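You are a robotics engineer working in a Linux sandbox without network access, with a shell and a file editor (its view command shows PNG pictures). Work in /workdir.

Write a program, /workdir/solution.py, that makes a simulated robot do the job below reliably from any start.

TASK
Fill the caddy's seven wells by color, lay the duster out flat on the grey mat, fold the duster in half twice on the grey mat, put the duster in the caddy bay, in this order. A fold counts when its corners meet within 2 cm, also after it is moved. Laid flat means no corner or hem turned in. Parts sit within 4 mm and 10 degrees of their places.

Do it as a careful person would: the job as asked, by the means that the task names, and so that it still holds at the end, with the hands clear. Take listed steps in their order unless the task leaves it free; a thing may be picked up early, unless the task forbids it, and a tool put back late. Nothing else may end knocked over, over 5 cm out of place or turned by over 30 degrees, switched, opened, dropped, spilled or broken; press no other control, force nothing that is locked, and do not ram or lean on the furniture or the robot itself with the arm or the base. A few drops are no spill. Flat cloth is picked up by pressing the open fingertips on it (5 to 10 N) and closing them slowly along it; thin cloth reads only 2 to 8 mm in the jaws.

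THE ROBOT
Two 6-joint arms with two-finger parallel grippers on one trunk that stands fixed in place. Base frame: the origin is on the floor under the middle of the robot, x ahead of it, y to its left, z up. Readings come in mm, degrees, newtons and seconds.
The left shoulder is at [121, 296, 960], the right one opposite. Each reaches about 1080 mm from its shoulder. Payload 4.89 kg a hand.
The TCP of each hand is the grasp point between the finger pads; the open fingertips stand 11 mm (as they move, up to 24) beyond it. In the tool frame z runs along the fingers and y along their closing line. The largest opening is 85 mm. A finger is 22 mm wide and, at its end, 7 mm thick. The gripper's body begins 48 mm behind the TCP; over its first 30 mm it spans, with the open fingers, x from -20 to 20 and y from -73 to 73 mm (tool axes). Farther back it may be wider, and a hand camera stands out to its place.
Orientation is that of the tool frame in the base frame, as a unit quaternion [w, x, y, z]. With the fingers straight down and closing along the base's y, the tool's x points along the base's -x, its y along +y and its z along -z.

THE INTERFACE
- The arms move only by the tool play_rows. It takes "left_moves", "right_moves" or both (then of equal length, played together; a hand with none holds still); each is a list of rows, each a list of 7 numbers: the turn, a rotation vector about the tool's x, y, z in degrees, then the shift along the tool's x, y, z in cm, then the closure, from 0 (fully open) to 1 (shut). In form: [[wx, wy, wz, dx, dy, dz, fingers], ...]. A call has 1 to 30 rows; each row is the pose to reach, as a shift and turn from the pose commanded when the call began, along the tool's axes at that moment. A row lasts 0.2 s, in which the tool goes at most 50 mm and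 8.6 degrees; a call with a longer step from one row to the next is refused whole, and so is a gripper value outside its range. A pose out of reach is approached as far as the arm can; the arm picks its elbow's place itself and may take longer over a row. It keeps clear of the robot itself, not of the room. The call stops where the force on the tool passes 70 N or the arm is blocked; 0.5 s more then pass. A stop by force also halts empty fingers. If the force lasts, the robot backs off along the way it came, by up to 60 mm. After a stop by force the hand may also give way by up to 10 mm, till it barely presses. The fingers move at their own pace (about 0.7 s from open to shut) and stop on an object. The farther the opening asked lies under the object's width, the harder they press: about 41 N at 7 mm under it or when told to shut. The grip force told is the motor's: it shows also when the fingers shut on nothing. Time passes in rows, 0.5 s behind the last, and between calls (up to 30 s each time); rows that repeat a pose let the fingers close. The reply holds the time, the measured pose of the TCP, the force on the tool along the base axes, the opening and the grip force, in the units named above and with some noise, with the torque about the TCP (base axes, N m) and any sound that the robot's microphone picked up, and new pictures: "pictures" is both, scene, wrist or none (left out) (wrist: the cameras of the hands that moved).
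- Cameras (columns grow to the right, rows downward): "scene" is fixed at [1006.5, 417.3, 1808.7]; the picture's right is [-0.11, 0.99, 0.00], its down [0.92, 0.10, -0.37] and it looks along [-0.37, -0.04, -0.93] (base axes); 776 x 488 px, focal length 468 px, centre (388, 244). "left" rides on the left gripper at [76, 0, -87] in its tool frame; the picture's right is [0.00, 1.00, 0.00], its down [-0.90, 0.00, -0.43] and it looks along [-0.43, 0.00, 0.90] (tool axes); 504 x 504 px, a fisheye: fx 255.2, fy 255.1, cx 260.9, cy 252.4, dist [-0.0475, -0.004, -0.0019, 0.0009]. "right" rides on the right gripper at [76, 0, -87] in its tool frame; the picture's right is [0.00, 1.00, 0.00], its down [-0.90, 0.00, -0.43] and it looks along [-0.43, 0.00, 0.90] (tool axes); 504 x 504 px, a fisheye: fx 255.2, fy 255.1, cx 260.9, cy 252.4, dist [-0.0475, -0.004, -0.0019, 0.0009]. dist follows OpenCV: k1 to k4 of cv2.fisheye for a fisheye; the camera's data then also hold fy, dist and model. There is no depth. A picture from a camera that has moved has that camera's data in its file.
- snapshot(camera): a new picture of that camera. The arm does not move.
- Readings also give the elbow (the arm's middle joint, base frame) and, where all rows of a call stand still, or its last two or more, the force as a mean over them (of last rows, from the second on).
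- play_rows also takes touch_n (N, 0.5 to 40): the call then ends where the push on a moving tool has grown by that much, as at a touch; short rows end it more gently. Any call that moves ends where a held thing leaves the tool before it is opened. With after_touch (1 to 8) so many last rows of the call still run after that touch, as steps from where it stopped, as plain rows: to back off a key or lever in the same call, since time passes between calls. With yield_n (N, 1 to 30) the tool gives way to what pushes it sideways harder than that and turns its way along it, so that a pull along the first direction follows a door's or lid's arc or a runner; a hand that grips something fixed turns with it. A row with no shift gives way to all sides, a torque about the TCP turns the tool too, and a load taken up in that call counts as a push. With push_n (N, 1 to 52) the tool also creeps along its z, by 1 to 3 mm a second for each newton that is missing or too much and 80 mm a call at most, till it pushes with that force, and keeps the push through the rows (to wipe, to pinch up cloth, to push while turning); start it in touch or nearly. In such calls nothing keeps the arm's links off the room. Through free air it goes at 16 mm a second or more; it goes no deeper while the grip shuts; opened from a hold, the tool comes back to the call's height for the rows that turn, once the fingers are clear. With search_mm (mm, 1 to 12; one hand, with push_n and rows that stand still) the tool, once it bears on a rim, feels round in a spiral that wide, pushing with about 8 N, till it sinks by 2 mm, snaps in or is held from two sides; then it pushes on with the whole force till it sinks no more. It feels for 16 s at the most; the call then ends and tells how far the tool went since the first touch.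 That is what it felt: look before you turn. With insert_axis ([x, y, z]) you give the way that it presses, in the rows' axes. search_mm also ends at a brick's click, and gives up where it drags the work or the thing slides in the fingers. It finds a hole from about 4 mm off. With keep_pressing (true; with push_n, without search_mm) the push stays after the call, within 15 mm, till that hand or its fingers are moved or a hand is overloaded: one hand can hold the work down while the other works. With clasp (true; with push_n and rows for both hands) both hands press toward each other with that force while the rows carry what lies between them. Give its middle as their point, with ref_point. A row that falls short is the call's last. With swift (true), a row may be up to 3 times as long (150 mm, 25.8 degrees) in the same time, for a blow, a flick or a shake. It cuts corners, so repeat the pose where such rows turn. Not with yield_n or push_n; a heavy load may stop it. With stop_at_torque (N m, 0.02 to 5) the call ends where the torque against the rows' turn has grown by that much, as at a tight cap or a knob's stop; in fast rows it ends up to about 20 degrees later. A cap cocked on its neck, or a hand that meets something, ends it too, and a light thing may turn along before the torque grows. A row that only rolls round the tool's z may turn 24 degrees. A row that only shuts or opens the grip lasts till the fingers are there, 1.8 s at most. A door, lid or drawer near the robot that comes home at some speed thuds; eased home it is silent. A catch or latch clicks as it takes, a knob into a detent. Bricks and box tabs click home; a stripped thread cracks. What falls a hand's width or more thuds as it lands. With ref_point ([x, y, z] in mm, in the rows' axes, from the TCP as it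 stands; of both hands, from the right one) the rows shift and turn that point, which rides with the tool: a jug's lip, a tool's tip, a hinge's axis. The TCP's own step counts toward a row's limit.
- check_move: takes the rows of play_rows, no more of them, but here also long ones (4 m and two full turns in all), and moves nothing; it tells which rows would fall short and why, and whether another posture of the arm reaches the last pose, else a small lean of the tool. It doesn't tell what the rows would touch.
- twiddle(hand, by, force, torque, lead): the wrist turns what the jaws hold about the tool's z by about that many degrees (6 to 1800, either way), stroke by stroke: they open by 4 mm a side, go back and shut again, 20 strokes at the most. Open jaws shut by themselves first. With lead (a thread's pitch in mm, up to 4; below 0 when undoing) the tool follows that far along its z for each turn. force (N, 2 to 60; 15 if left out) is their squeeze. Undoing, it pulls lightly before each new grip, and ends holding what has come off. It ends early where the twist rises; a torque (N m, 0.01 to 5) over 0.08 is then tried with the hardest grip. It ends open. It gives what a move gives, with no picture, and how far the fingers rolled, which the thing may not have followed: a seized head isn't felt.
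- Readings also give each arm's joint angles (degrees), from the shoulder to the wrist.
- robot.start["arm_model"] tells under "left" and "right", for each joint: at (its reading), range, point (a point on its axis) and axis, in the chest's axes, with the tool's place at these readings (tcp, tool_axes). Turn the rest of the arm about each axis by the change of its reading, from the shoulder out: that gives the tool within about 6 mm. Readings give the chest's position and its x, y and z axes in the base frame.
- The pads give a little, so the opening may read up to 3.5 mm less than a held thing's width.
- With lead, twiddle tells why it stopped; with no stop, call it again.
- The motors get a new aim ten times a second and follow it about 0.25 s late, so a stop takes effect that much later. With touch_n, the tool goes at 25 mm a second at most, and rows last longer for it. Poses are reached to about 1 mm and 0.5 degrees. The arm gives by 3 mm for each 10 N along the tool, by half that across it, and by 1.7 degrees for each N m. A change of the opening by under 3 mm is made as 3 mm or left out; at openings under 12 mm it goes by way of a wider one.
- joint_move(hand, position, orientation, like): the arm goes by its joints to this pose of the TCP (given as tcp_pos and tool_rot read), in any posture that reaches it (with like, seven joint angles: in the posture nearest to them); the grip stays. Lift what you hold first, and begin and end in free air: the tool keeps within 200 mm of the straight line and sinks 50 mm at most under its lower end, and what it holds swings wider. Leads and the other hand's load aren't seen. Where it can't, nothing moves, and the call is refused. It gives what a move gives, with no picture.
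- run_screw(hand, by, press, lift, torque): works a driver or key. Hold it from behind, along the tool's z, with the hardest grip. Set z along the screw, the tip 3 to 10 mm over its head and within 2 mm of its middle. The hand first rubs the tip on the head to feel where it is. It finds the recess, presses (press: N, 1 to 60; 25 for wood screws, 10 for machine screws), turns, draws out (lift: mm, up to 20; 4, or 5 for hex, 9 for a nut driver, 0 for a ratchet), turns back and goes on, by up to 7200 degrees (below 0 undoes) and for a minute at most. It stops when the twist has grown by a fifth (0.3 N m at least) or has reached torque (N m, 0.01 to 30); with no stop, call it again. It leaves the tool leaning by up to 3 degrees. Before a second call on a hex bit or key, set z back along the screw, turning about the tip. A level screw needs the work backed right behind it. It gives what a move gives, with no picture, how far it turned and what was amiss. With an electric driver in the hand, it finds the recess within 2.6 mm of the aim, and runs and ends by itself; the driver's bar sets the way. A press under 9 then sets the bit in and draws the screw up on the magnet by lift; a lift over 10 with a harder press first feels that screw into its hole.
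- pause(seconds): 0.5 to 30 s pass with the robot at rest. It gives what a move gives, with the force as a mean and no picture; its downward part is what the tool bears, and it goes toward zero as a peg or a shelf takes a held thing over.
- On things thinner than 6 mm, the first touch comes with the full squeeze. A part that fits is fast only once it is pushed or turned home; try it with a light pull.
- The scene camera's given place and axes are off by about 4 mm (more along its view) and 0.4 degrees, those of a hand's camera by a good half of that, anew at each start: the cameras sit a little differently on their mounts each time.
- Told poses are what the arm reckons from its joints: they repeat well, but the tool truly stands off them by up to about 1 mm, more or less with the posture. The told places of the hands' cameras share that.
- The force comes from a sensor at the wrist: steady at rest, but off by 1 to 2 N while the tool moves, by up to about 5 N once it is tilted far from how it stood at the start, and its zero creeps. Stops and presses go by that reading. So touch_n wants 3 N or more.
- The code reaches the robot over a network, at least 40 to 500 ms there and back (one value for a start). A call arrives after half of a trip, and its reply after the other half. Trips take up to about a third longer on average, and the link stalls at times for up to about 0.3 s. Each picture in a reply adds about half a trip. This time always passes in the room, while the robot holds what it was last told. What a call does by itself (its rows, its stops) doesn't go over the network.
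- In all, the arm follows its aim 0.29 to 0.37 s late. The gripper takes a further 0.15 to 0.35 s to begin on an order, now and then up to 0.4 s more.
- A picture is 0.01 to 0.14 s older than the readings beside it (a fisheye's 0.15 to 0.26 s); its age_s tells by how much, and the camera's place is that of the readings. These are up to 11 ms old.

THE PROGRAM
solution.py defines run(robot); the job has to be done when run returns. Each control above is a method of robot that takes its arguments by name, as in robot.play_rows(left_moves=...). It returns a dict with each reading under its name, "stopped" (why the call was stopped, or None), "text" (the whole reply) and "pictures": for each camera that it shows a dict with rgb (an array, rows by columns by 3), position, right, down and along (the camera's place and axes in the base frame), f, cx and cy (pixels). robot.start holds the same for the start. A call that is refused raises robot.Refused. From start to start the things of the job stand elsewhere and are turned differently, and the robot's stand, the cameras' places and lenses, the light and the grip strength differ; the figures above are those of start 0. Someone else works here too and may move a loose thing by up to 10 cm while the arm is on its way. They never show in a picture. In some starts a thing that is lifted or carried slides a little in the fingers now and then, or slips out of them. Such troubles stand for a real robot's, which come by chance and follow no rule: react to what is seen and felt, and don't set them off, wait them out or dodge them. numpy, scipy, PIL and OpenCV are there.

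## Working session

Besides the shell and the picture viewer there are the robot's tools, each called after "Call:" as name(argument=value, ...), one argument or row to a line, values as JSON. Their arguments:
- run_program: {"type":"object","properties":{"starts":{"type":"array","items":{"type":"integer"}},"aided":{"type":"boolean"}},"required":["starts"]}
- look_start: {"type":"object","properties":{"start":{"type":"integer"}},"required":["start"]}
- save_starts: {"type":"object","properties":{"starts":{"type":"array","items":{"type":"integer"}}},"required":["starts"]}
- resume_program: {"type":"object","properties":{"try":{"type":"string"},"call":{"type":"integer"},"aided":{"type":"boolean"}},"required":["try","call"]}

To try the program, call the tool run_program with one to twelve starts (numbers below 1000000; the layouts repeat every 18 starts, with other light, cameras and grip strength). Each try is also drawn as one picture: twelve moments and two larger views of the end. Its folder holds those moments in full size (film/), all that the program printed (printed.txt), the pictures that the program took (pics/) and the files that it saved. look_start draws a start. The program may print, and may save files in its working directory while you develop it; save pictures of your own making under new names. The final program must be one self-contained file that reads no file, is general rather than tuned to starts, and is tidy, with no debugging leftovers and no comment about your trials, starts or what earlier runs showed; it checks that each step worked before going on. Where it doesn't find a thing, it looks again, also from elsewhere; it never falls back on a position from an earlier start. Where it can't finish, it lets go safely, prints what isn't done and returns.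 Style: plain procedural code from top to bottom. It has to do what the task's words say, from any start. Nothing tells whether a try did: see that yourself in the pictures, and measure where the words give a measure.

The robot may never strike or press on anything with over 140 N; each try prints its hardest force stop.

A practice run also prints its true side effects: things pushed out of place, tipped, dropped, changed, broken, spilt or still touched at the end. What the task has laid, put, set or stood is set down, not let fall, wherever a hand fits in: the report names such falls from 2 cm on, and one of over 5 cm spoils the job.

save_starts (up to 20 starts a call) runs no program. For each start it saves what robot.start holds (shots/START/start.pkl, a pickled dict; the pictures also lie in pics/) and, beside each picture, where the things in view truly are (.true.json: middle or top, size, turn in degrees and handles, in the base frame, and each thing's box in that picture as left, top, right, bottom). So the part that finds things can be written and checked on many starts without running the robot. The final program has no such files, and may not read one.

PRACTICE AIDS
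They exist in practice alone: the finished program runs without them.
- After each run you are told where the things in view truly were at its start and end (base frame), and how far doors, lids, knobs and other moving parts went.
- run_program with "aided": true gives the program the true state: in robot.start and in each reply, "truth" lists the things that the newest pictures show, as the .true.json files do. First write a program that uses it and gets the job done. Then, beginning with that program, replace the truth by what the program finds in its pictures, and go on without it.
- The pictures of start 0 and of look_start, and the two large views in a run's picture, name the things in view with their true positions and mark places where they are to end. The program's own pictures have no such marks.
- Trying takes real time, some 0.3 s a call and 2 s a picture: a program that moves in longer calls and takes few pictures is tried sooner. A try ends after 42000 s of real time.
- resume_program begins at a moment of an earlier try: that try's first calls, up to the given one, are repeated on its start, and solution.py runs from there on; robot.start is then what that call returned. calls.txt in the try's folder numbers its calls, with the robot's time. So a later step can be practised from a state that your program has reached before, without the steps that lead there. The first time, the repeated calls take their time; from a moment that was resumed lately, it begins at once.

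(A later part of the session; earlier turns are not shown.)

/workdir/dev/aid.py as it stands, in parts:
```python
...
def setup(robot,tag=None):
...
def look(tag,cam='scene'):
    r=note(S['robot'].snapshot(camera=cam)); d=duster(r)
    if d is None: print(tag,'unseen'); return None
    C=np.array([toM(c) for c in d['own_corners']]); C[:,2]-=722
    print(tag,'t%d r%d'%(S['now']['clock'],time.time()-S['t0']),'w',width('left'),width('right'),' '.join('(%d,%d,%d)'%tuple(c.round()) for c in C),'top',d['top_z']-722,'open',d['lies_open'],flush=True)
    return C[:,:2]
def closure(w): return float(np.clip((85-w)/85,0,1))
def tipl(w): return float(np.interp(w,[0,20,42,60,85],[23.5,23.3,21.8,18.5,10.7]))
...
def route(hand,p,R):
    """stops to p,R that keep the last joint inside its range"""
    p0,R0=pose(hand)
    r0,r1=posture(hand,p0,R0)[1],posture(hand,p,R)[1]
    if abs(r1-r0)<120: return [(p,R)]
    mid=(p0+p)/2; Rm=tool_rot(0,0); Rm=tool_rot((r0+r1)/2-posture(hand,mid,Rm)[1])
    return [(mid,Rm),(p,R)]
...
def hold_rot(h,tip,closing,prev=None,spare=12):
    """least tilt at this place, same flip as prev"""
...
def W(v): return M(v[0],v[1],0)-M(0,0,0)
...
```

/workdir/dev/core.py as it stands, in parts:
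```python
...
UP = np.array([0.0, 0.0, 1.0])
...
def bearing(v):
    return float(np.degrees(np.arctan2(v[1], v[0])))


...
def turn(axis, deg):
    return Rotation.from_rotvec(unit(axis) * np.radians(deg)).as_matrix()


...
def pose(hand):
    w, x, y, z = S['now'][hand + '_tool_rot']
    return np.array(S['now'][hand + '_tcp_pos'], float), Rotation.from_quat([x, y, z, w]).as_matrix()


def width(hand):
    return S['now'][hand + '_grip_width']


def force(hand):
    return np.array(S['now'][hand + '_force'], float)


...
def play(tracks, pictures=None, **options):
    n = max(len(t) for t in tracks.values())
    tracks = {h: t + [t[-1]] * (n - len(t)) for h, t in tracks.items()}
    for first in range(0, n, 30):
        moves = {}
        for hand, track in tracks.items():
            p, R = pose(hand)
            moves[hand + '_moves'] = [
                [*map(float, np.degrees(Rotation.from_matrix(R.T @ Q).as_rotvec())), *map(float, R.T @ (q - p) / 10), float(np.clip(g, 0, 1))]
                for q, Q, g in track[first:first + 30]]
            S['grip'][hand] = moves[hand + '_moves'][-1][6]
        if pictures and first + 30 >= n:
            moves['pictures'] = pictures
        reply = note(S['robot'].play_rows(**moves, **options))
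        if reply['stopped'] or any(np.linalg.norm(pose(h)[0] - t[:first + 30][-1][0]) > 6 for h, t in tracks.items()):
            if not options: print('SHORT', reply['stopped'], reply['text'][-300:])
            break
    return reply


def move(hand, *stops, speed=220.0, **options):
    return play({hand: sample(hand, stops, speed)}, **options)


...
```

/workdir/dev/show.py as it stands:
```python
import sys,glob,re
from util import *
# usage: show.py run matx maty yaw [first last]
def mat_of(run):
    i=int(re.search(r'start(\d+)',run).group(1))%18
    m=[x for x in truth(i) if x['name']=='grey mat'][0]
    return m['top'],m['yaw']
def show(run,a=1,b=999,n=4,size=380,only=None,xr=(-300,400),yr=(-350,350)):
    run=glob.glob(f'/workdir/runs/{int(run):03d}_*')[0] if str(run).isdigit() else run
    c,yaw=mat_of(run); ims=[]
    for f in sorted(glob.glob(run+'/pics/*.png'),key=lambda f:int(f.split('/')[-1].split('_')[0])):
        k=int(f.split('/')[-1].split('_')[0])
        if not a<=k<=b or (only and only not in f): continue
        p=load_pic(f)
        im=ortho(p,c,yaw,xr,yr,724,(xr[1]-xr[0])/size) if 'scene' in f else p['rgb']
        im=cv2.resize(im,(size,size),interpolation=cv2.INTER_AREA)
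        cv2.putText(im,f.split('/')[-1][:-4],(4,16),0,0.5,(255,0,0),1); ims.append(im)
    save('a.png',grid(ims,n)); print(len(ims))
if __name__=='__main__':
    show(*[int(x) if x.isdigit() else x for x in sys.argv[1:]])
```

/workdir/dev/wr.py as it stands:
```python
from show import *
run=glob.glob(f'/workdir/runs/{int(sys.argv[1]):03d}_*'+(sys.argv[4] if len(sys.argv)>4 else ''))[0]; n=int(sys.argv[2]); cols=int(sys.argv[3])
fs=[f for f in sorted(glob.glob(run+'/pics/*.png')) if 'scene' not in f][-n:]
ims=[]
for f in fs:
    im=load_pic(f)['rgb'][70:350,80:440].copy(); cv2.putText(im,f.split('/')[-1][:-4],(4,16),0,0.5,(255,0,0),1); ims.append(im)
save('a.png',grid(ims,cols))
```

View /workdir/my/a.png

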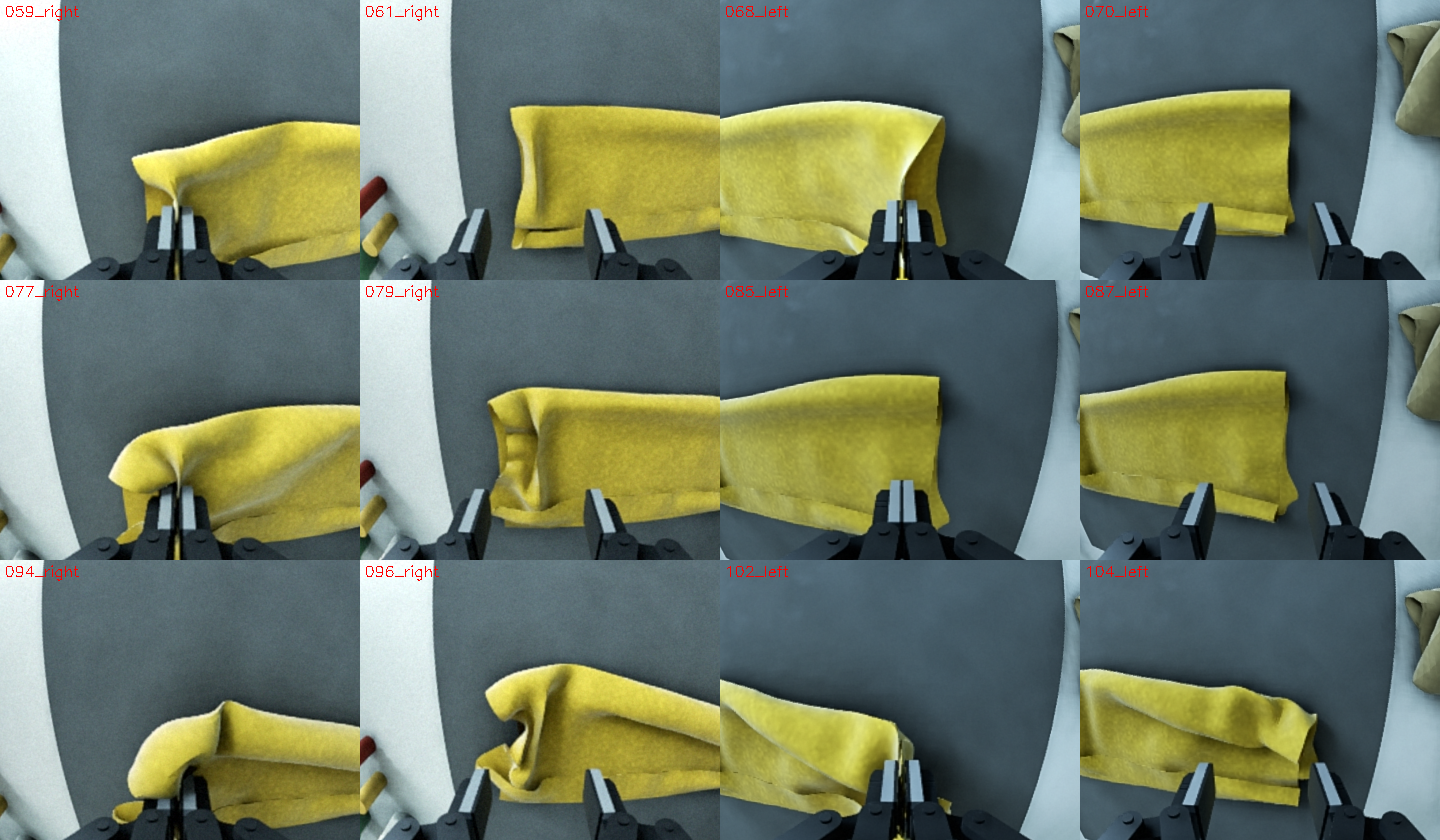

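```bash
cd /workdir/dev && python3 - <<'EOF'
s=open('core.py').read()
s=s.replace("""if not options: print('SHORT', reply['stopped'], reply['text'][-300:])""","""if not options and (reply['stopped'] or 'short by' in reply['text']): print('SHORT', (reply['stopped'] or '')[:70], [l[-130:] for l in reply['text'].split('\\n') if 'short by' in l])""")
s=s.replace("if reply['stopped'] or any(np.linalg.norm(pose(h)[0] - t[:first + 30][-1][0]) > 6 for h, t in tracks.items()):","if reply['stopped'] or 'short by' in reply['text']:")
open('core.py','w').write(s)
EOF
cat >> aid.py <<'EOF'
def scoop(h,hem,f,bite=32,w=48,roll=4,push=7,rows=10,z=722,R0=None):
    """inner finger pins at `bite` from the hem; outer finger closes on it. hem,f in mat frame"""
    F=W(f); pin=M(*(hem+f*bite),z)
    R=hold_rot(h,pin,MY+bearing(f)) if R0 is None else R0
    R=turn(np.cross(UP,F),-roll)@R
    y=R[:,1]*np.sign(R[:,1]@F)
    def tcp(w): return pin+UP*2-y*w/2-R[:,2]*tipl(w)
    g=closure(w); p=tcp(w)
    move(h,*[s+(g,) for s in route(h,p+UP*70,R)],(p+UP*14,R,g,2))
    move(h,(p-UP*8,R,g,4),touch_n=4)
    d=pose(h)[0]-p; z0=d[2]; d=UP*z0
    r=move(h,(None,None,g,3),*[(tcp(w*t)*[1,1,0]+UP*(p[2]+z0),R,closure(w*t)) for t in np.linspace(1,0,rows+1)[1:]],(None,None,1.0,2),push_n=push)
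    print('  scoop touch %.1f end %.1f f %.1f w %.1f'%(z0,pose(h)[0][2]-tcp(0)[2],force(h)[2],width(h)),r['stopped'])
    return R
EOF
cat > e2.py <<'EOF'

def run(robot):
    setup(robot)
    C=look('start')
    V=[(32,48,4,7),(32,48,8,7),(25,40,12,10),(40,55,6,12)]
    for i,(bite,w,roll,push) in enumerate(V):
        h=('right','left')[i%2]
        k=(1,2) if h=='right' else (0,3)
        f=np.array([-1.,0]) if h=='right' else np.array([1.,0])
        x=max(C[k[0]][0],C[k[1]][0]) if h=='right' else min(C[k[0]][0],C[k[1]][0])
        print(V[i],h)
        scoop(h,np.array([x,25]),f,bite,w,roll,push)
        p=pose(h)[0]
        move(h,(p+UP*60+W(f)*15,None),(None,None,None,3),speed=100); look(' up',h)
        move(h,(p+UP*12,None),(None,None,0.3,4),(p+UP*70,None),speed=100); C=look(' dn',h)
EOF
cat core.py kin.py aid.py e2.py > ../solution.py
```

```text
(no output)
```

Call:
resume_program(
  try="014_start3",
  call=36,
  aided=true,
)

```text
start 3: the program ran to its end; ended at 168 s after 29 calls; force stops 0; side effects: none; picture: runs/016_start3/film.png
truly, at the start (base frame, mm): paint pot middle [931.0, -249.0, 746.0], turned -151.0 degrees; paint pot middle [926.0, -325.0, 746.0], turned 73.0 degrees; paint pot middle [1018.0, -252.0, 746.0], turned 13.0 degrees; wax stick middle [869.0, -263.0, 745.0], turned -116.0 degrees; wax stick middle [827.0, -264.0, 745.0], turned -18.0 degrees; wax stick middle [1026.0, -364.0, 745.0], turned 45.0 degrees; wax stick middle [830.0, -346.0, 745.0], turned -105.0 degrees; duster middle [654.0, -272.0, 735.0], its own corners [[638.0, -208.0, 721.0], [557.0, -256.0, 721.0], [773.0, -309.0, 721.0], [727.0, -180.0, 722.0]], 32% lying open; grey mat top [798.0, 25.0, 722.0], turned -90.0 degrees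; caddy bay top [686.0, -483.0, 726.0], turned -90.0 degrees; touch-up caddy middle [748.0, -483.0, 738.0], turned -90.0 degrees
truly, at the end (base frame, mm): paint pot middle [931.0, -249.0, 746.0], turned -151.0 degrees; paint pot middle [926.0, -325.0, 746.0], turned 73.0 degrees; paint pot middle [1018.0, -252.0, 746.0], turned 13.0 degrees; wax stick middle [869.0, -263.0, 745.0], turned -116.0 degrees; wax stick middle [827.0, -264.0, 745.0], turned -18.0 degrees; wax stick middle [1026.0, -364.0, 745.0], turned 45.0 degrees; wax stick middle [830.0, -346.0, 745.0], turned -105.0 degrees; duster middle [824.0, 31.0, 726.0], its own corners [[847.0, 174.0, 733.0], [887.0, -104.0, 739.0], [865.0, -112.0, 723.0], [866.0, 160.0, 723.0]], 41% lying open; grey mat top [798.0, 25.0, 722.0], turned -90.0 degrees; work shorts middle [768.0, 380.0, 746.0], its own corners (two of the hem, then the upper outer ends) [[845.0, 352.0, 721.0], [668.0, 344.0, 721.0], [779.0, 384.0, 741.0], [789.0, 355.0, 748.0]], the middle of its top edge [840.0, 339.0, 744.0], 21% lying open; touch-up caddy middle [748.0, -483.0, 738.0], turned -90.0 degrees
start t109 r0 w 34.0 34.4 (-148,60,4) (138,80,15) (146,90,1) (-135,73,1) top 17.0 open 0.45
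(32, 48, 4, 7) right
  scoop touch 1.9 end 0.1 f 6.3 w 0.0 None
SHORT stopped in row 3 (right hand): the held thing left the tool; the comma []
 up t120 r30 w 34.0 0.0 (-148,60,4) (130,92,17) (140,71,2) (-135,73,1) top 24.0 open 0.42
 dn t124 r34 w 34.0 60.0 (-148,60,4) (130,92,17) (140,71,2) (-135,73,1) top 24.0 open 0.42
(32, 48, 8, 7) left
  scoop touch 5.5 end -1.0 f 6.5 w 5.1 None
 up t137 r74 w 4.8 60.0 (-115,48,73) (129,90,18) (140,71,2) (-113,75,54) top 78.0 open 0.37
 dn t141 r86 w 60.0 60.0 (-150,52,13) (129,90,18) (140,71,2) (-135,69,1) top 24.0 open 0.41
(25, 40, 12, 10) right
  scoop touch 7.7 end -0.1 f 9.6 w 0.0 None
 up t150 r104 w 60.0 0.0 (-150,52,13) (129,89,17) (137,67,1) (-135,69,1) top 19.0 open 0.41
 dn t154 r108 w 60.0 60.0 (-150,52,13) (129,89,17) (137,67,1) (-135,69,1) top 19.0 open 0.41
(40, 55, 6, 12) left
  scoop touch 4.3 end -1.0 f 11.9 w 6.5 None
 up t163 r140 w 4.0 60.0 (-108,44,69) (129,88,17) (137,67,1) (-108,72,56) top 78.0 open 0.37
 dn t167 r154 w 60.4 60.0 (-149,49,11) (129,89,17) (137,67,1) (-135,68,1) top 23.0 open 0.41
```

```bash
cd /workdir/dev && python3 wr.py 16 8 4
```

```text
(no output)
```

View /workdir/my/a.png

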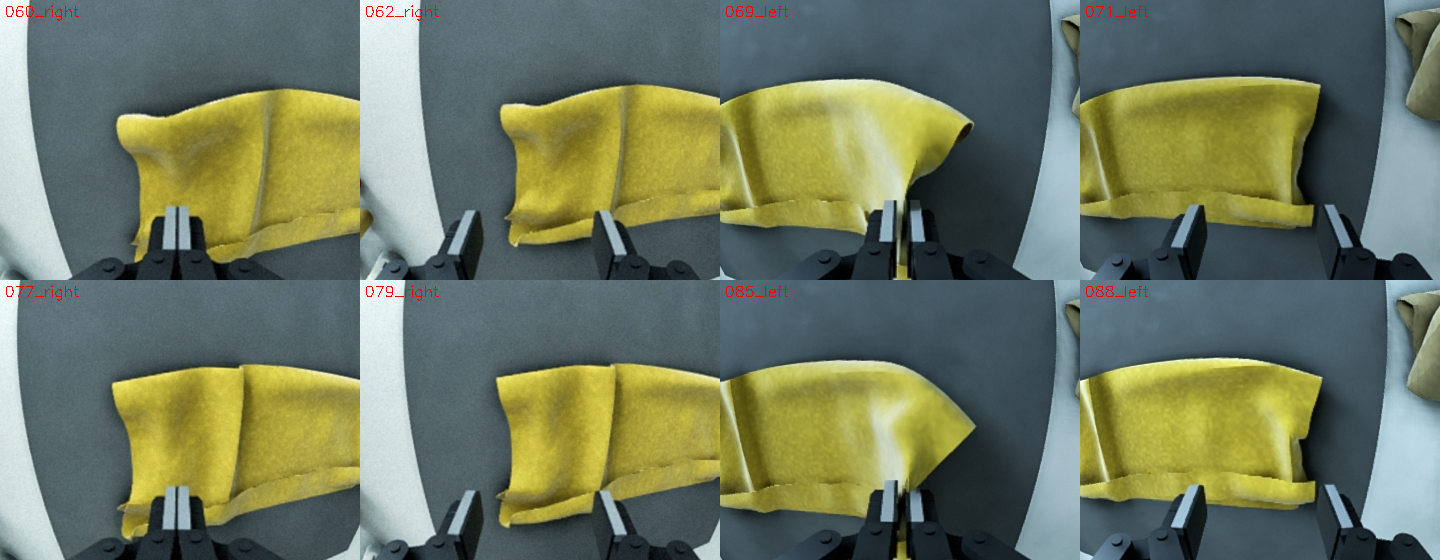

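```bash
cd /workdir; ls; ls dev runs; cat dev/core.py dev/kin.py
```

```text
dev
my
pics
runs
shots
solution.py
start0
dev:
aid.py
core.py
e1.py
e2.py
kin.py
last.py
show.py
util.py
wr.py

runs:
002_start1
003_start0
004_start1
005_start1
006_start1
007_start1
008_start0
008_start1
008_start2
008_start3
008_start4
008_start8
009_start2
009_start3
010_start2
010_start3
011_start3
012_start3
013_start3
014_start3
015_start3
016_start3
import numpy as np
import cv2
from scipy.spatial.transform import Rotation

S = {}
UP = np.array([0.0, 0.0, 1.0])


def unit(v):
    v = np.asarray(v, float)
    return v / (np.linalg.norm(v) + 1e-12)


def at(xy, z):
    return np.array([xy[0], xy[1], z], float)


def heading(deg):
    return np.array([np.cos(np.radians(deg)), np.sin(np.radians(deg))])


def bearing(v):
    return float(np.degrees(np.arctan2(v[1], v[0])))


def wrap(deg):
    return (deg + 180.0) % 360.0 - 180.0


def turn(axis, deg):
    return Rotation.from_rotvec(unit(axis) * np.radians(deg)).as_matrix()


def tool_rot(yaw, tilt=0.0):
    """Fingers down, camera behind them as seen along `yaw`, fingertips swung forward by `tilt`."""
    return turn(UP, yaw) @ turn([0, 1, 0], 180.0 - tilt)


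def note(reply):
    S['now'].update({k: v for k, v in reply.items() if k != 'pictures'})
    return reply


def pose(hand):
    w, x, y, z = S['now'][hand + '_tool_rot']
    return np.array(S['now'][hand + '_tcp_pos'], float), Rotation.from_quat([x, y, z, w]).as_matrix()


def width(hand):
    return S['now'][hand + '_grip_width']


def force(hand):
    return np.array(S['now'][hand + '_force'], float)


def sample(hand, stops, speed):
    """Poses and closures, one for each row, along straight legs through `stops`."""
    p, R = pose(hand)
    g = S['grip'][hand]
    out = []
    for stop in stops:
        q = p if stop[0] is None else np.asarray(stop[0], float)
        Q = R if stop[1] is None else stop[1]
        h = g if len(stop) < 3 or stop[2] is None else stop[2]
        rv = Rotation.from_matrix(R.T @ Q).as_rotvec()
        n = max(1, int(np.ceil(np.linalg.norm(q - p) / (0.2 * speed))), int(np.ceil(np.degrees(np.linalg.norm(rv)) / 8.0)))
        if len(stop) > 3:
            n = max(n, stop[3])
        for t in np.arange(1, n + 1) / n:
            out.append((p + t * (q - p), R @ Rotation.from_rotvec(t * rv).as_matrix(), g + t * (h - g)))
        p, R, g = q, Q, h
    return out


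def play(tracks, pictures=None, **options):
    n = max(len(t) for t in tracks.values())
    tracks = {h: t + [t[-1]] * (n - len(t)) for h, t in tracks.items()}
    for first in range(0, n, 30):
        moves = {}
        for hand, track in tracks.items():
            p, R = pose(hand)
            moves[hand + '_moves'] = [
                [*map(float, np.degrees(Rotation.from_matrix(R.T @ Q).as_rotvec())), *map(float, R.T @ (q - p) / 10), float(np.clip(g, 0, 1))]
                for q, Q, g in track[first:first + 30]]
            S['grip'][hand] = moves[hand + '_moves'][-1][6]
        if pictures and first + 30 >= n:
            moves['pictures'] = pictures
        reply = note(S['robot'].play_rows(**moves, **options))
        if reply['stopped'] or 'short by' in reply['text']:
            if not options and (reply['stopped'] or 'short by' in reply['text']): print('SHORT', (reply['stopped'] or '')[:70], [l[-130:] for l in reply['text'].split('\n') if 'short by' in l])
            break
    return reply


def move(hand, *stops, speed=220.0, **options):
    return play({hand: sample(hand, stops, speed)}, **options)


def snap(camera):
    return note(S['robot'].snapshot(camera=camera))['pictures'][camera]


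def begin(robot):
    S.update(robot=robot, now=dict(robot.start), grip={h: 0.0 if robot.start[h + '_grip_width'] > 80 else 1.0 for h in ('left', 'right')}, arms=read_arms(robot.start))


def read_arms(start):
    """Link lengths of both arms, from the arm model."""
    arms = {}
    for hand, model in start['arm_model'].items():
        pts = np.array(model['point']) + start['chest position']
        n = np.array(model['axis'][1])
        flat = lambda v: np.linalg.norm(v - (v @ n) * n)
        along = np.array(model['axis'][5])
        tool_z = np.array(model['axis'][6])
        wrist = pts[5] + ((pts[6] - pts[5]) @ along) * along
        arms[hand] = dict(base=pts[0], side=(wrist - pts[0]) @ n, upper=flat(pts[3] - pts[1]), fore=flat(pts[4] - pts[3]),
                          neck=flat(wrist - pts[4]), hand=abs((np.array(model['tcp']) + start['chest position'] - wrist) @ tool_z))
    return arms


def posture(hand, p, R):
    """Spare reach (mm), roll of the last joint (degrees) and the arm's joints as points, elbow up."""
    arm = S['arms'][hand]
    wrist = p - arm['hand'] * R[:, 2]
    d = wrist - arm['base']
    phi = np.arctan2(d[1], d[0]) - np.arcsin(np.clip(arm['side'] / np.hypot(d[0], d[1]), -1, 1))
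    out, n = np.array([np.cos(phi), np.sin(phi), 0.0]), np.array([-np.sin(phi), np.cos(phi), 0.0])
    u = unit(np.cross(R[:, 2], n))
    e = wrist - arm['neck'] * u - arm['base']
    r, h = e @ out, e[2]
    span = np.hypot(r, h)
    a, b = arm['upper'], arm['fore']
    rise = np.arctan2(h, r) + np.arccos(np.clip((a * a + span * span - b * b) / (2 * a * span), -1, 1))
    elbow = arm['base'] + a * (np.cos(rise) * out + np.sin(rise) * UP)
    roll = np.degrees(np.arctan2(R[:, 1] @ -u, R[:, 0] @ -u))
    return a + b - span, roll, [arm['base'], elbow, arm['base'] + r * out + h * UP, wrist - arm['neck'] * u, wrist, p]
```

```bash
cd /workdir; cat dev/aid.py; cat dev/e2.py; cat dev/util.py dev/show.py dev/last.py dev/wr.py
```

```text
import time
def setup(robot,tag=None):
    begin(robot)
    for h in ('left','right'): S['grip'][h]=closure(width(h)) if width(h)>8 else 1.0
    global M,MY,toM
    T=robot.start.get('truth') or []
    m=[x for x in T if x['name']=='grey mat']
    if not m:
        T=robot.snapshot(camera='scene')['truth']; m=[x for x in T if x['name']=='grey mat']
    m=m[0]
    c=np.array(m['top'][:2]); ex=heading(m['yaw']); ey=heading(m['yaw']+90); MY=m['yaw']
    M=lambda x,y,z: at(c+x*ex+y*ey,z)
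    toM=lambda p: np.array([(np.array(p[:2])-c)@ex,(np.array(p[:2])-c)@ey]+list(p[2:]))
    S['t0']=time.time()
    return T
def duster(r):
    d=[x for x in r['truth'] if x['name']=='duster']
    return d[0] if d else None
def look(tag,cam='scene'):
    r=note(S['robot'].snapshot(camera=cam)); d=duster(r)
    if d is None: print(tag,'unseen'); return None
    C=np.array([toM(c) for c in d['own_corners']]); C[:,2]-=722
    print(tag,'t%d r%d'%(S['now']['clock'],time.time()-S['t0']),'w',width('left'),width('right'),' '.join('(%d,%d,%d)'%tuple(c.round()) for c in C),'top',d['top_z']-722,'open',d['lies_open'],flush=True)
    return C[:,:2]
def closure(w): return float(np.clip((85-w)/85,0,1))
def tipl(w): return float(np.interp(w,[0,20,42,60,85],[23.5,23.3,21.8,18.5,10.7]))
def tcp_for(tip,R,w=0):
    return tip-R[:,2]*tipl(w)+UP*11*abs(R[2,0])
def grip_rot(hand,tip,closing,spare=12):
    best=None
    for yaw in (closing+90,closing-90):
        for tilt in range(-40,31,5):
            R=tool_rot(yaw,tilt)
            m,roll,_=posture(hand,tcp_for(tip,R),R)
            cost=abs(tilt)+abs(roll)/20+1000*(abs(roll)>165)+10*max(0,spare-m)
            if best is None or cost<best[0]: best=(cost,R,yaw,tilt)
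    return best
def route(hand,p,R):
    """stops to p,R that keep the last joint inside its range"""
    p0,R0=pose(hand)
    r0,r1=posture(hand,p0,R0)[1],posture(hand,p,R)[1]
    if abs(r1-r0)<120: return [(p,R)]
    mid=(p0+p)/2; Rm=tool_rot(0,0); Rm=tool_rot((r0+r1)/2-posture(hand,mid,Rm)[1])
    return [(mid,Rm),(p,R)]
def park(h):
    b=S['arms'][h]['base']; a=MY+90+(40 if h=='left' else 0)
    p=at(b[:2]+420*heading(a),1050)
    p0,R0=pose(h)
    if np.linalg.norm(p0-p)>20: move(h,*route(h,p,tool_rot(a)))
def pinch(hand,tip,R,w=40,push=7,rows=8,quiet=False):
    g=closure(w); p=tcp_for(tip,R,w)
    move(hand,*[s+(g,) for s in route(hand,p+UP*70,R)],(p+UP*12,R,g,2))
    r=move(hand,(p-UP*6,R,g,4),touch_n=4)
    z0=pose(hand)[0][2]-p[2]
    r=move(hand,(None,None,g,2),(None,None,1.0,rows),(None,None,1.0,2),push_n=push)
    st=r['stopped']
    if st: r=move(hand,(None,None,1.0,3),push_n=push)
    if not quiet: print('  pinch touch %.1f end %.1f f %.1f w %.1f'%(z0,pose(hand)[0][2]-p[2],force(hand)[2],width(hand)),'STOP' if st else '')
    return width(hand)>0.8
def both(stops,speed=150,**o):
    """stops: list of {hand:(p,R,g)} with optional 'n'"""
    cur={h:(*pose(h),S['grip'][h]) for h in ('left','right')}
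    tr={h:[] for h in cur}
    for st in stops:
        nxt={};n=st.get('n',1)
        for h in cur:
            s=st.get(h,(None,None,None)); s=tuple(s)+(None,)*(3-len(s))
            nxt[h]=tuple(c if x is None else x for c,x in zip(cur[h],s))
            rv=Rotation.from_matrix(cur[h][1].T@nxt[h][1]).as_rotvec()
            n=max(n,int(np.ceil(np.linalg.norm(nxt[h][0]-cur[h][0])/(0.2*speed))),int(np.ceil(np.degrees(np.linalg.norm(rv))/8)))
        for h in cur:
            (p,R,g),(q,Q,k)=cur[h],nxt[h]; rv=Rotation.from_matrix(R.T@Q).as_rotvec()
            for t in np.arange(1,n+1)/n: tr[h].append((p+t*(q-p),R@Rotation.from_rotvec(t*rv).as_matrix(),g+t*(k-g)))
        cur=nxt
    return play(tr,**o)
H=('left','right')
def pinch2(tips,Rs,w=40,push=7,rows=8):
    g=closure(w); P={h:tcp_for(tips[h],Rs[h],w) for h in H}
    for h in H: move(h,*[s+(g,) for s in route(h,P[h]+UP*80,Rs[h])])
    both([{h:(P[h]+UP*15,Rs[h],g) for h in H},{**{h:(P[h]+UP*4,Rs[h],g) for h in H},'n':2}])
    r=both([{'n':6},{**{h:(None,None,1.0) for h in H},'n':rows},{'n':2}],push_n=push)
    st=r['stopped']
    if st: both([{**{h:(None,None,1.0) for h in H},'n':1},{'n':3}],push_n=push)
    print('  pinch2',[(round(pose(h)[0][2]-P[h][2],1),force(h)[2],width(h)) for h in H],st)
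def hold_rot(h,tip,closing,prev=None,spare=12):
    """least tilt at this place, same flip as prev"""
    best=None
    for yaw in (closing+90,closing-90):
        if prev is not None and tool_rot(yaw)[:,1]@prev[:,1]<0: continue
        for tilt in range(-40,31,5):
            R=tool_rot(yaw,tilt)
            m,roll,_=posture(h,tcp_for(tip,R),R)
            cost=abs(tilt)+abs(roll)/20+1000*(abs(roll)>168)+10*max(0,spare-m)
            if best is None or cost<best[0]: best=(cost,R,tilt)
    return best[1]
def carry(path,Rs,speed=120,n=None):
    """path: list of ({hand:tip}, closing bearing)"""
    st=[];Rs=dict(Rs)
    for tips,cl in path:
        Rs={h:hold_rot(h,tips[h],cl,Rs[h]) for h in H}
        st.append({h:(tcp_for(tips[h],Rs[h]),Rs[h]) for h in H})
    both(st,speed=speed)
    return Rs
def first_drag():
    C=look('start')
    park('left');park('right')
    h='right' if MY<-60 else 'left'
    c=C[3]+[25,-28]
    R=grip_rot(h,M(*c,720),MY+45)[1]
    pinch(h,M(*c,720),R,w=45)
    p=pose(h)[0]
    move(h,(p+UP*50,None),(M(80,-60,800),None),(M(-70,20,790),None),(M(-90,35,750),None),(None,None,0.4,3),(M(-90,35,850),None),speed=120)
    park(h)
    return look('drag')
L=285
def W(v): return M(v[0],v[1],0)-M(0,0,0)
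def wipe(hands,f,z,opn=34,go=42,cam=None):
    """open, then pass the rear finger over the hem at height z (absolute)"""
    g=closure(opn)
    both([{**{h:(None,None,g) for h in hands},'n':3},{'n':2}])
    if cam: look(' open',cam)
    P={h:pose(h)[0]+UP*(z-(pose(h)[0]-tcp_for(np.zeros(3),pose(h)[1],opn))[2]) for h in hands}
    both([{h:(P[h],None) for h in hands},{h:(P[h]+W(f)*go,None) for h in hands}],speed=50)
    if cam: look(' wiped',cam)
    both([{h:(P[h]+W(f)*go+UP*50-W(f)*10,None) for h in hands}])
    if cam: look(' off',cam)
def scoop(h,hem,f,bite=32,w=48,roll=4,push=7,rows=10,z=722,R0=None):
    """inner finger pins at `bite` from the hem; outer finger closes on it. hem,f in mat frame"""
    F=W(f); pin=M(*(hem+f*bite),z)
    R=hold_rot(h,pin,MY+bearing(f)) if R0 is None else R0
    R=turn(np.cross(UP,F),-roll)@R
    y=R[:,1]*np.sign(R[:,1]@F)
    def tcp(w): return pin+UP*2-y*w/2-R[:,2]*tipl(w)
    g=closure(w); p=tcp(w)
    move(h,*[s+(g,) for s in route(h,p+UP*70,R)],(p+UP*14,R,g,2))
    move(h,(p-UP*8,R,g,4),touch_n=4)
    d=pose(h)[0]-p; z0=d[2]; d=UP*z0
    r=move(h,(None,None,g,3),*[(tcp(w*t)*[1,1,0]+UP*(p[2]+z0),R,closure(w*t)) for t in np.linspace(1,0,rows+1)[1:]],(None,None,1.0,2),push_n=push)
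    print('  scoop touch %.1f end %.1f f %.1f w %.1f'%(z0,pose(h)[0][2]-tcp(0)[2],force(h)[2],width(h)),r['stopped'])
    return R

def run(robot):
    setup(robot)
    C=look('start')
    V=[(32,48,4,7),(32,48,8,7),(25,40,12,10),(40,55,6,12)]
    for i,(bite,w,roll,push) in enumerate(V):
        h=('right','left')[i%2]
        k=(1,2) if h=='right' else (0,3)
        f=np.array([-1.,0]) if h=='right' else np.array([1.,0])
        x=max(C[k[0]][0],C[k[1]][0]) if h=='right' else min(C[k[0]][0],C[k[1]][0])
        print(V[i],h)
        scoop(h,np.array([x,25]),f,bite,w,roll,push)
        p=pose(h)[0]
        move(h,(p+UP*60+W(f)*15,None),(None,None,None,3),speed=100); look(' up',h)
        move(h,(p+UP*12,None),(None,None,0.3,4),(p+UP*70,None),speed=100); C=look(' dn',h)
import json,pickle,numpy as np,cv2
def load_start(i):
    return pickle.load(open(f'/workdir/shots/{i}/start.pkl','rb'))
def truth(i,cam='scene'):
    return json.load(open(f'/workdir/shots/{i}/pics/000_{cam}.true.json'))['things']
def load_pic(path):
    p=json.load(open(path[:-4]+'.json'))
    for k in ('position','right','down','along','dist'):
        if k in p: p[k]=np.array(p[k],float)
    p['rgb']=cv2.imread(path)[:,:,::-1].copy()
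    return p
def project(p,P):
    d=np.asarray(P,float)-p['position']
    x,y,z=d@p['right'],d@p['down'],d@p['along']
    if p.get('model')=='fisheye':
        r=np.hypot(x,y)+1e-9; t=np.arctan2(r,z); k=p['dist']
        td=t*(1+k[0]*t**2+k[1]*t**4+k[2]*t**6+k[3]*t**8)
        return np.stack([p['cx']+p['f']*td*x/r,p['cy']+p['fy']*td*y/r],-1)
    return np.stack([p['cx']+p['f']*x/z,p['cy']+p['f']*y/z],-1)
def ortho(p,c,yaw,xr,yr,z,res=1.0):
    xs=np.arange(xr[0],xr[1],res); ys=np.arange(yr[1],yr[0],-res)
    X,Y=np.meshgrid(xs,ys); a=np.radians(yaw)
    P=np.stack([c[0]+np.cos(a)*X-np.sin(a)*Y,c[1]+np.sin(a)*X+np.cos(a)*Y,np.full_like(X,z,dtype=float)],-1)
    uv=project(p,P).astype(np.float32)
    return cv2.remap(p['rgb'],uv[...,0],uv[...,1],cv2.INTER_CUBIC)
def save(name,rgb): cv2.imwrite('/workdir/my/'+name,np.ascontiguousarray(rgb[:,:,::-1]))
def grid(ims,n):
    ims=list(ims)
    while len(ims)%n: ims.append(np.zeros_like(ims[0]))
    return np.vstack([np.hstack(ims[i:i+n]) for i in range(0,len(ims),n)])
import sys,glob,re
from util import *
# usage: show.py run matx maty yaw [first last]
def mat_of(run):
    i=int(re.search(r'start(\d+)',run).group(1))%18
    m=[x for x in truth(i) if x['name']=='grey mat'][0]
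    return m['top'],m['yaw']
def show(run,a=1,b=999,n=4,size=380,only=None,xr=(-300,400),yr=(-350,350)):
    run=glob.glob(f'/workdir/runs/{int(run):03d}_*')[0] if str(run).isdigit() else run
    c,yaw=mat_of(run); ims=[]
    for f in sorted(glob.glob(run+'/pics/*.png'),key=lambda f:int(f.split('/')[-1].split('_')[0])):
        k=int(f.split('/')[-1].split('_')[0])
        if not a<=k<=b or (only and only not in f): continue
        p=load_pic(f)
        im=ortho(p,c,yaw,xr,yr,724,(xr[1]-xr[0])/size) if 'scene' in f else p['rgb']
        im=cv2.resize(im,(size,size),interpolation=cv2.INTER_AREA)
        cv2.putText(im,f.split('/')[-1][:-4],(4,16),0,0.5,(255,0,0),1); ims.append(im)
    save('a.png',grid(ims,n)); print(len(ims))
if __name__=='__main__':
    show(*[int(x) if x.isdigit() else x for x in sys.argv[1:]])
import sys,glob
from show import *
def last(run,n=4,size=380,k=1):
    ims=[]
    for r in sorted(glob.glob(f'/workdir/runs/{int(run):03d}_*'),key=lambda r:int(re.search(r'start(\d+)',r).group(1))):
        c,yaw=mat_of(r)
        for f in sorted(glob.glob(r+'/pics/*_scene.png'))[-k:]:
            im=ortho(load_pic(f),c,yaw,(-300,400),(-350,350),724,700/size)
            cv2.putText(im,r.split('_')[-1]+' '+f.split('/')[-1][:3],(4,16),0,0.5,(255,0,0),1); ims.append(cv2.resize(im,(size,size)))
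    save('a.png',grid(ims,n))
if __name__=='__main__': last(*map(int,sys.argv[1:]))
from show import *
run=glob.glob(f'/workdir/runs/{int(sys.argv[1]):03d}_*'+(sys.argv[4] if len(sys.argv)>4 else ''))[0]; n=int(sys.argv[2]); cols=int(sys.argv[3])
fs=[f for f in sorted(glob.glob(run+'/pics/*.png')) if 'scene' not in f][-n:]
ims=[]
for f in fs:
    im=load_pic(f)['rgb'][70:350,80:440].copy(); cv2.putText(im,f.split('/')[-1][:-4],(4,16),0,0.5,(255,0,0),1); ims.append(im)
save('a.png',grid(ims,cols))
```

View /workdir/start0/pics/000_scene.png

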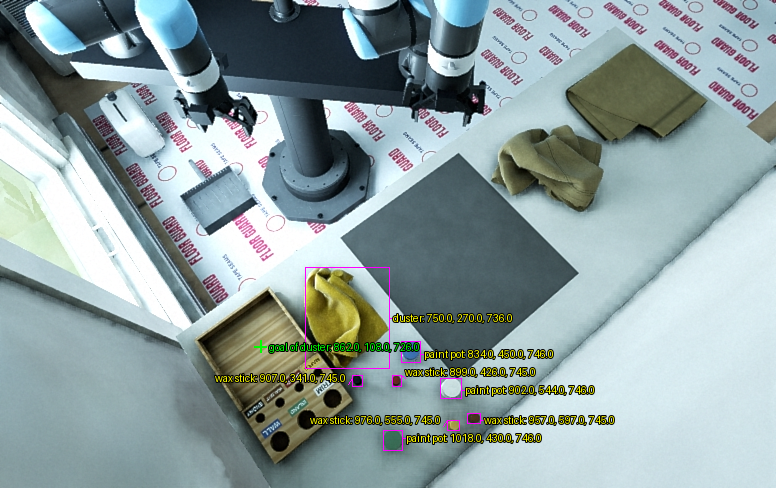

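```bash
cd /workdir; python3 -c "
import json
print(json.dumps(json.load(open('shots/0/pics/000_scene.true.json'))['things'],indent=0)[:6000].replace('\n',' '))
"; ls runs/016_start3 runs/016_start3/film; cat runs/016_start3/printed.txt
```

```text
[ { "name": "paint pot", "centre": [ 902.0, 544.0, 746.0 ], "size": [ 39.0, 39.0, 52.0 ], "yaw": -174.0, "tilt": 0, "foot_top_z": [ 720.0, 772.0 ], "box": [ 440, 378, 461, 398 ] }, { "name": "paint pot", "centre": [ 1018.0, 430.0, 746.0 ], "size": [ 39.0, 39.0, 52.0 ], "yaw": 88.0, "tilt": 0, "foot_top_z": [ 720.0, 772.0 ], "box": [ 383, 430, 402, 450 ] }, { "name": "paint pot", "centre": [ 834.0, 450.0, 746.0 ], "size": [ 39.0, 39.0, 52.0 ], "yaw": -53.0, "tilt": 0, "foot_top_z": [ 720.0, 772.0 ], "box": [ 401, 341, 420, 362 ] }, { "name": "wax stick", "centre": [ 976.0, 555.0, 745.0 ], "size": [ 19.0, 19.0, 50.0 ], "yaw": -111.0, "tilt": 0, "foot_top_z": [ 720.0, 770.0 ], "box": [ 447, 420, 459, 430 ] }, { "name": "wax stick", "centre": [ 899.0, 426.0, 745.0 ], "size": [ 19.0, 19.0, 50.0 ], "yaw": 79.0, "tilt": 0, "foot_top_z": [ 720.0, 770.0 ], "box": [ 392, 375, 401, 386 ] }, { "name": "wax stick", "centre": [ 957.0, 597.0, 745.0 ], "size": [ 19.0, 19.0, 50.0 ], "yaw": 116.0, "tilt": 0, "foot_top_z": [ 720.0, 770.0 ], "box": [ 467, 413, 480, 423 ] }, { "name": "wax stick", "centre": [ 907.0, 341.0, 745.0 ], "size": [ 19.0, 19.0, 50.0 ], "yaw": 9.0, "tilt": 0, "foot_top_z": [ 720.0, 770.0 ], "box": [ 352, 375, 362, 386 ] }, { "name": "duster", "centre": [ 750.0, 270.0, 736.0 ], "corners": [ [ 883.0, 307.0, 732.0 ], [ 785.0, 398.0, 722.0 ], [ 648.0, 228.0, 722.0 ], [ 671.0, 190.0, 722.0 ] ], "top_z": 773.0, "own_corners": [ [ 678.0, 295.0, 721.0 ], [ 650.0, 208.0, 721.0 ], [ 849.0, 327.0, 722.0 ], [ 785.0, 398.0, 722.0 ] ],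 "lies_open": 0.35, "box": [ 305, 267, 389, 368 ] }, { "name": "grey mat", "top": [ 582.0, 547.0, 722.0 ], "size": [ 400.0, 440.0 ], "yaw": -45.0 }, { "name": "caddy bay", "top": [ 862.0, 108.0, 726.0 ], "size": [ 186.0, 186.0 ], "yaw": -45.0 } ]
runs/016_start3:
calls.txt
film
film.png
pics
printed.txt
solution.py

runs/016_start3/film:
00_109s.png
01_110s.png
02_110s.png
03_110s.png
04_120s.png
05_130s.png
06_137s.png
07_148s.png
08_156s.png
09_156s.png
10_167s.png
11_168s.png
start t109 r0 w 34.0 34.4 (-148,60,4) (138,80,15) (146,90,1) (-135,73,1) top 17.0 open 0.45
(32, 48, 4, 7) right
  scoop touch 1.9 end 0.1 f 6.3 w 0.0 None
SHORT stopped in row 3 (right hand): the held thing left the tool; the comma []
 up t120 r30 w 34.0 0.0 (-148,60,4) (130,92,17) (140,71,2) (-135,73,1) top 24.0 open 0.42
 dn t124 r34 w 34.0 60.0 (-148,60,4) (130,92,17) (140,71,2) (-135,73,1) top 24.0 open 0.42
(32, 48, 8, 7) left
  scoop touch 5.5 end -1.0 f 6.5 w 5.1 None
 up t137 r74 w 4.8 60.0 (-115,48,73) (129,90,18) (140,71,2) (-113,75,54) top 78.0 open 0.37
 dn t141 r86 w 60.0 60.0 (-150,52,13) (129,90,18) (140,71,2) (-135,69,1) top 24.0 open 0.41
(25, 40, 12, 10) right
  scoop touch 7.7 end -0.1 f 9.6 w 0.0 None
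 up t150 r104 w 60.0 0.0 (-150,52,13) (129,89,17) (137,67,1) (-135,69,1) top 19.0 open 0.41
 dn t154 r108 w 60.0 60.0 (-150,52,13) (129,89,17) (137,67,1) (-135,69,1) top 19.0 open 0.41
(40, 55, 6, 12) left
  scoop touch 4.3 end -1.0 f 11.9 w 6.5 None
 up t163 r140 w 4.0 60.0 (-108,44,69) (129,88,17) (137,67,1) (-108,72,56) top 78.0 open 0.37
 dn t167 r154 w 60.4 60.0 (-149,49,11) (129,89,17) (137,67,1) (-135,68,1) top 23.0 open 0.41
```

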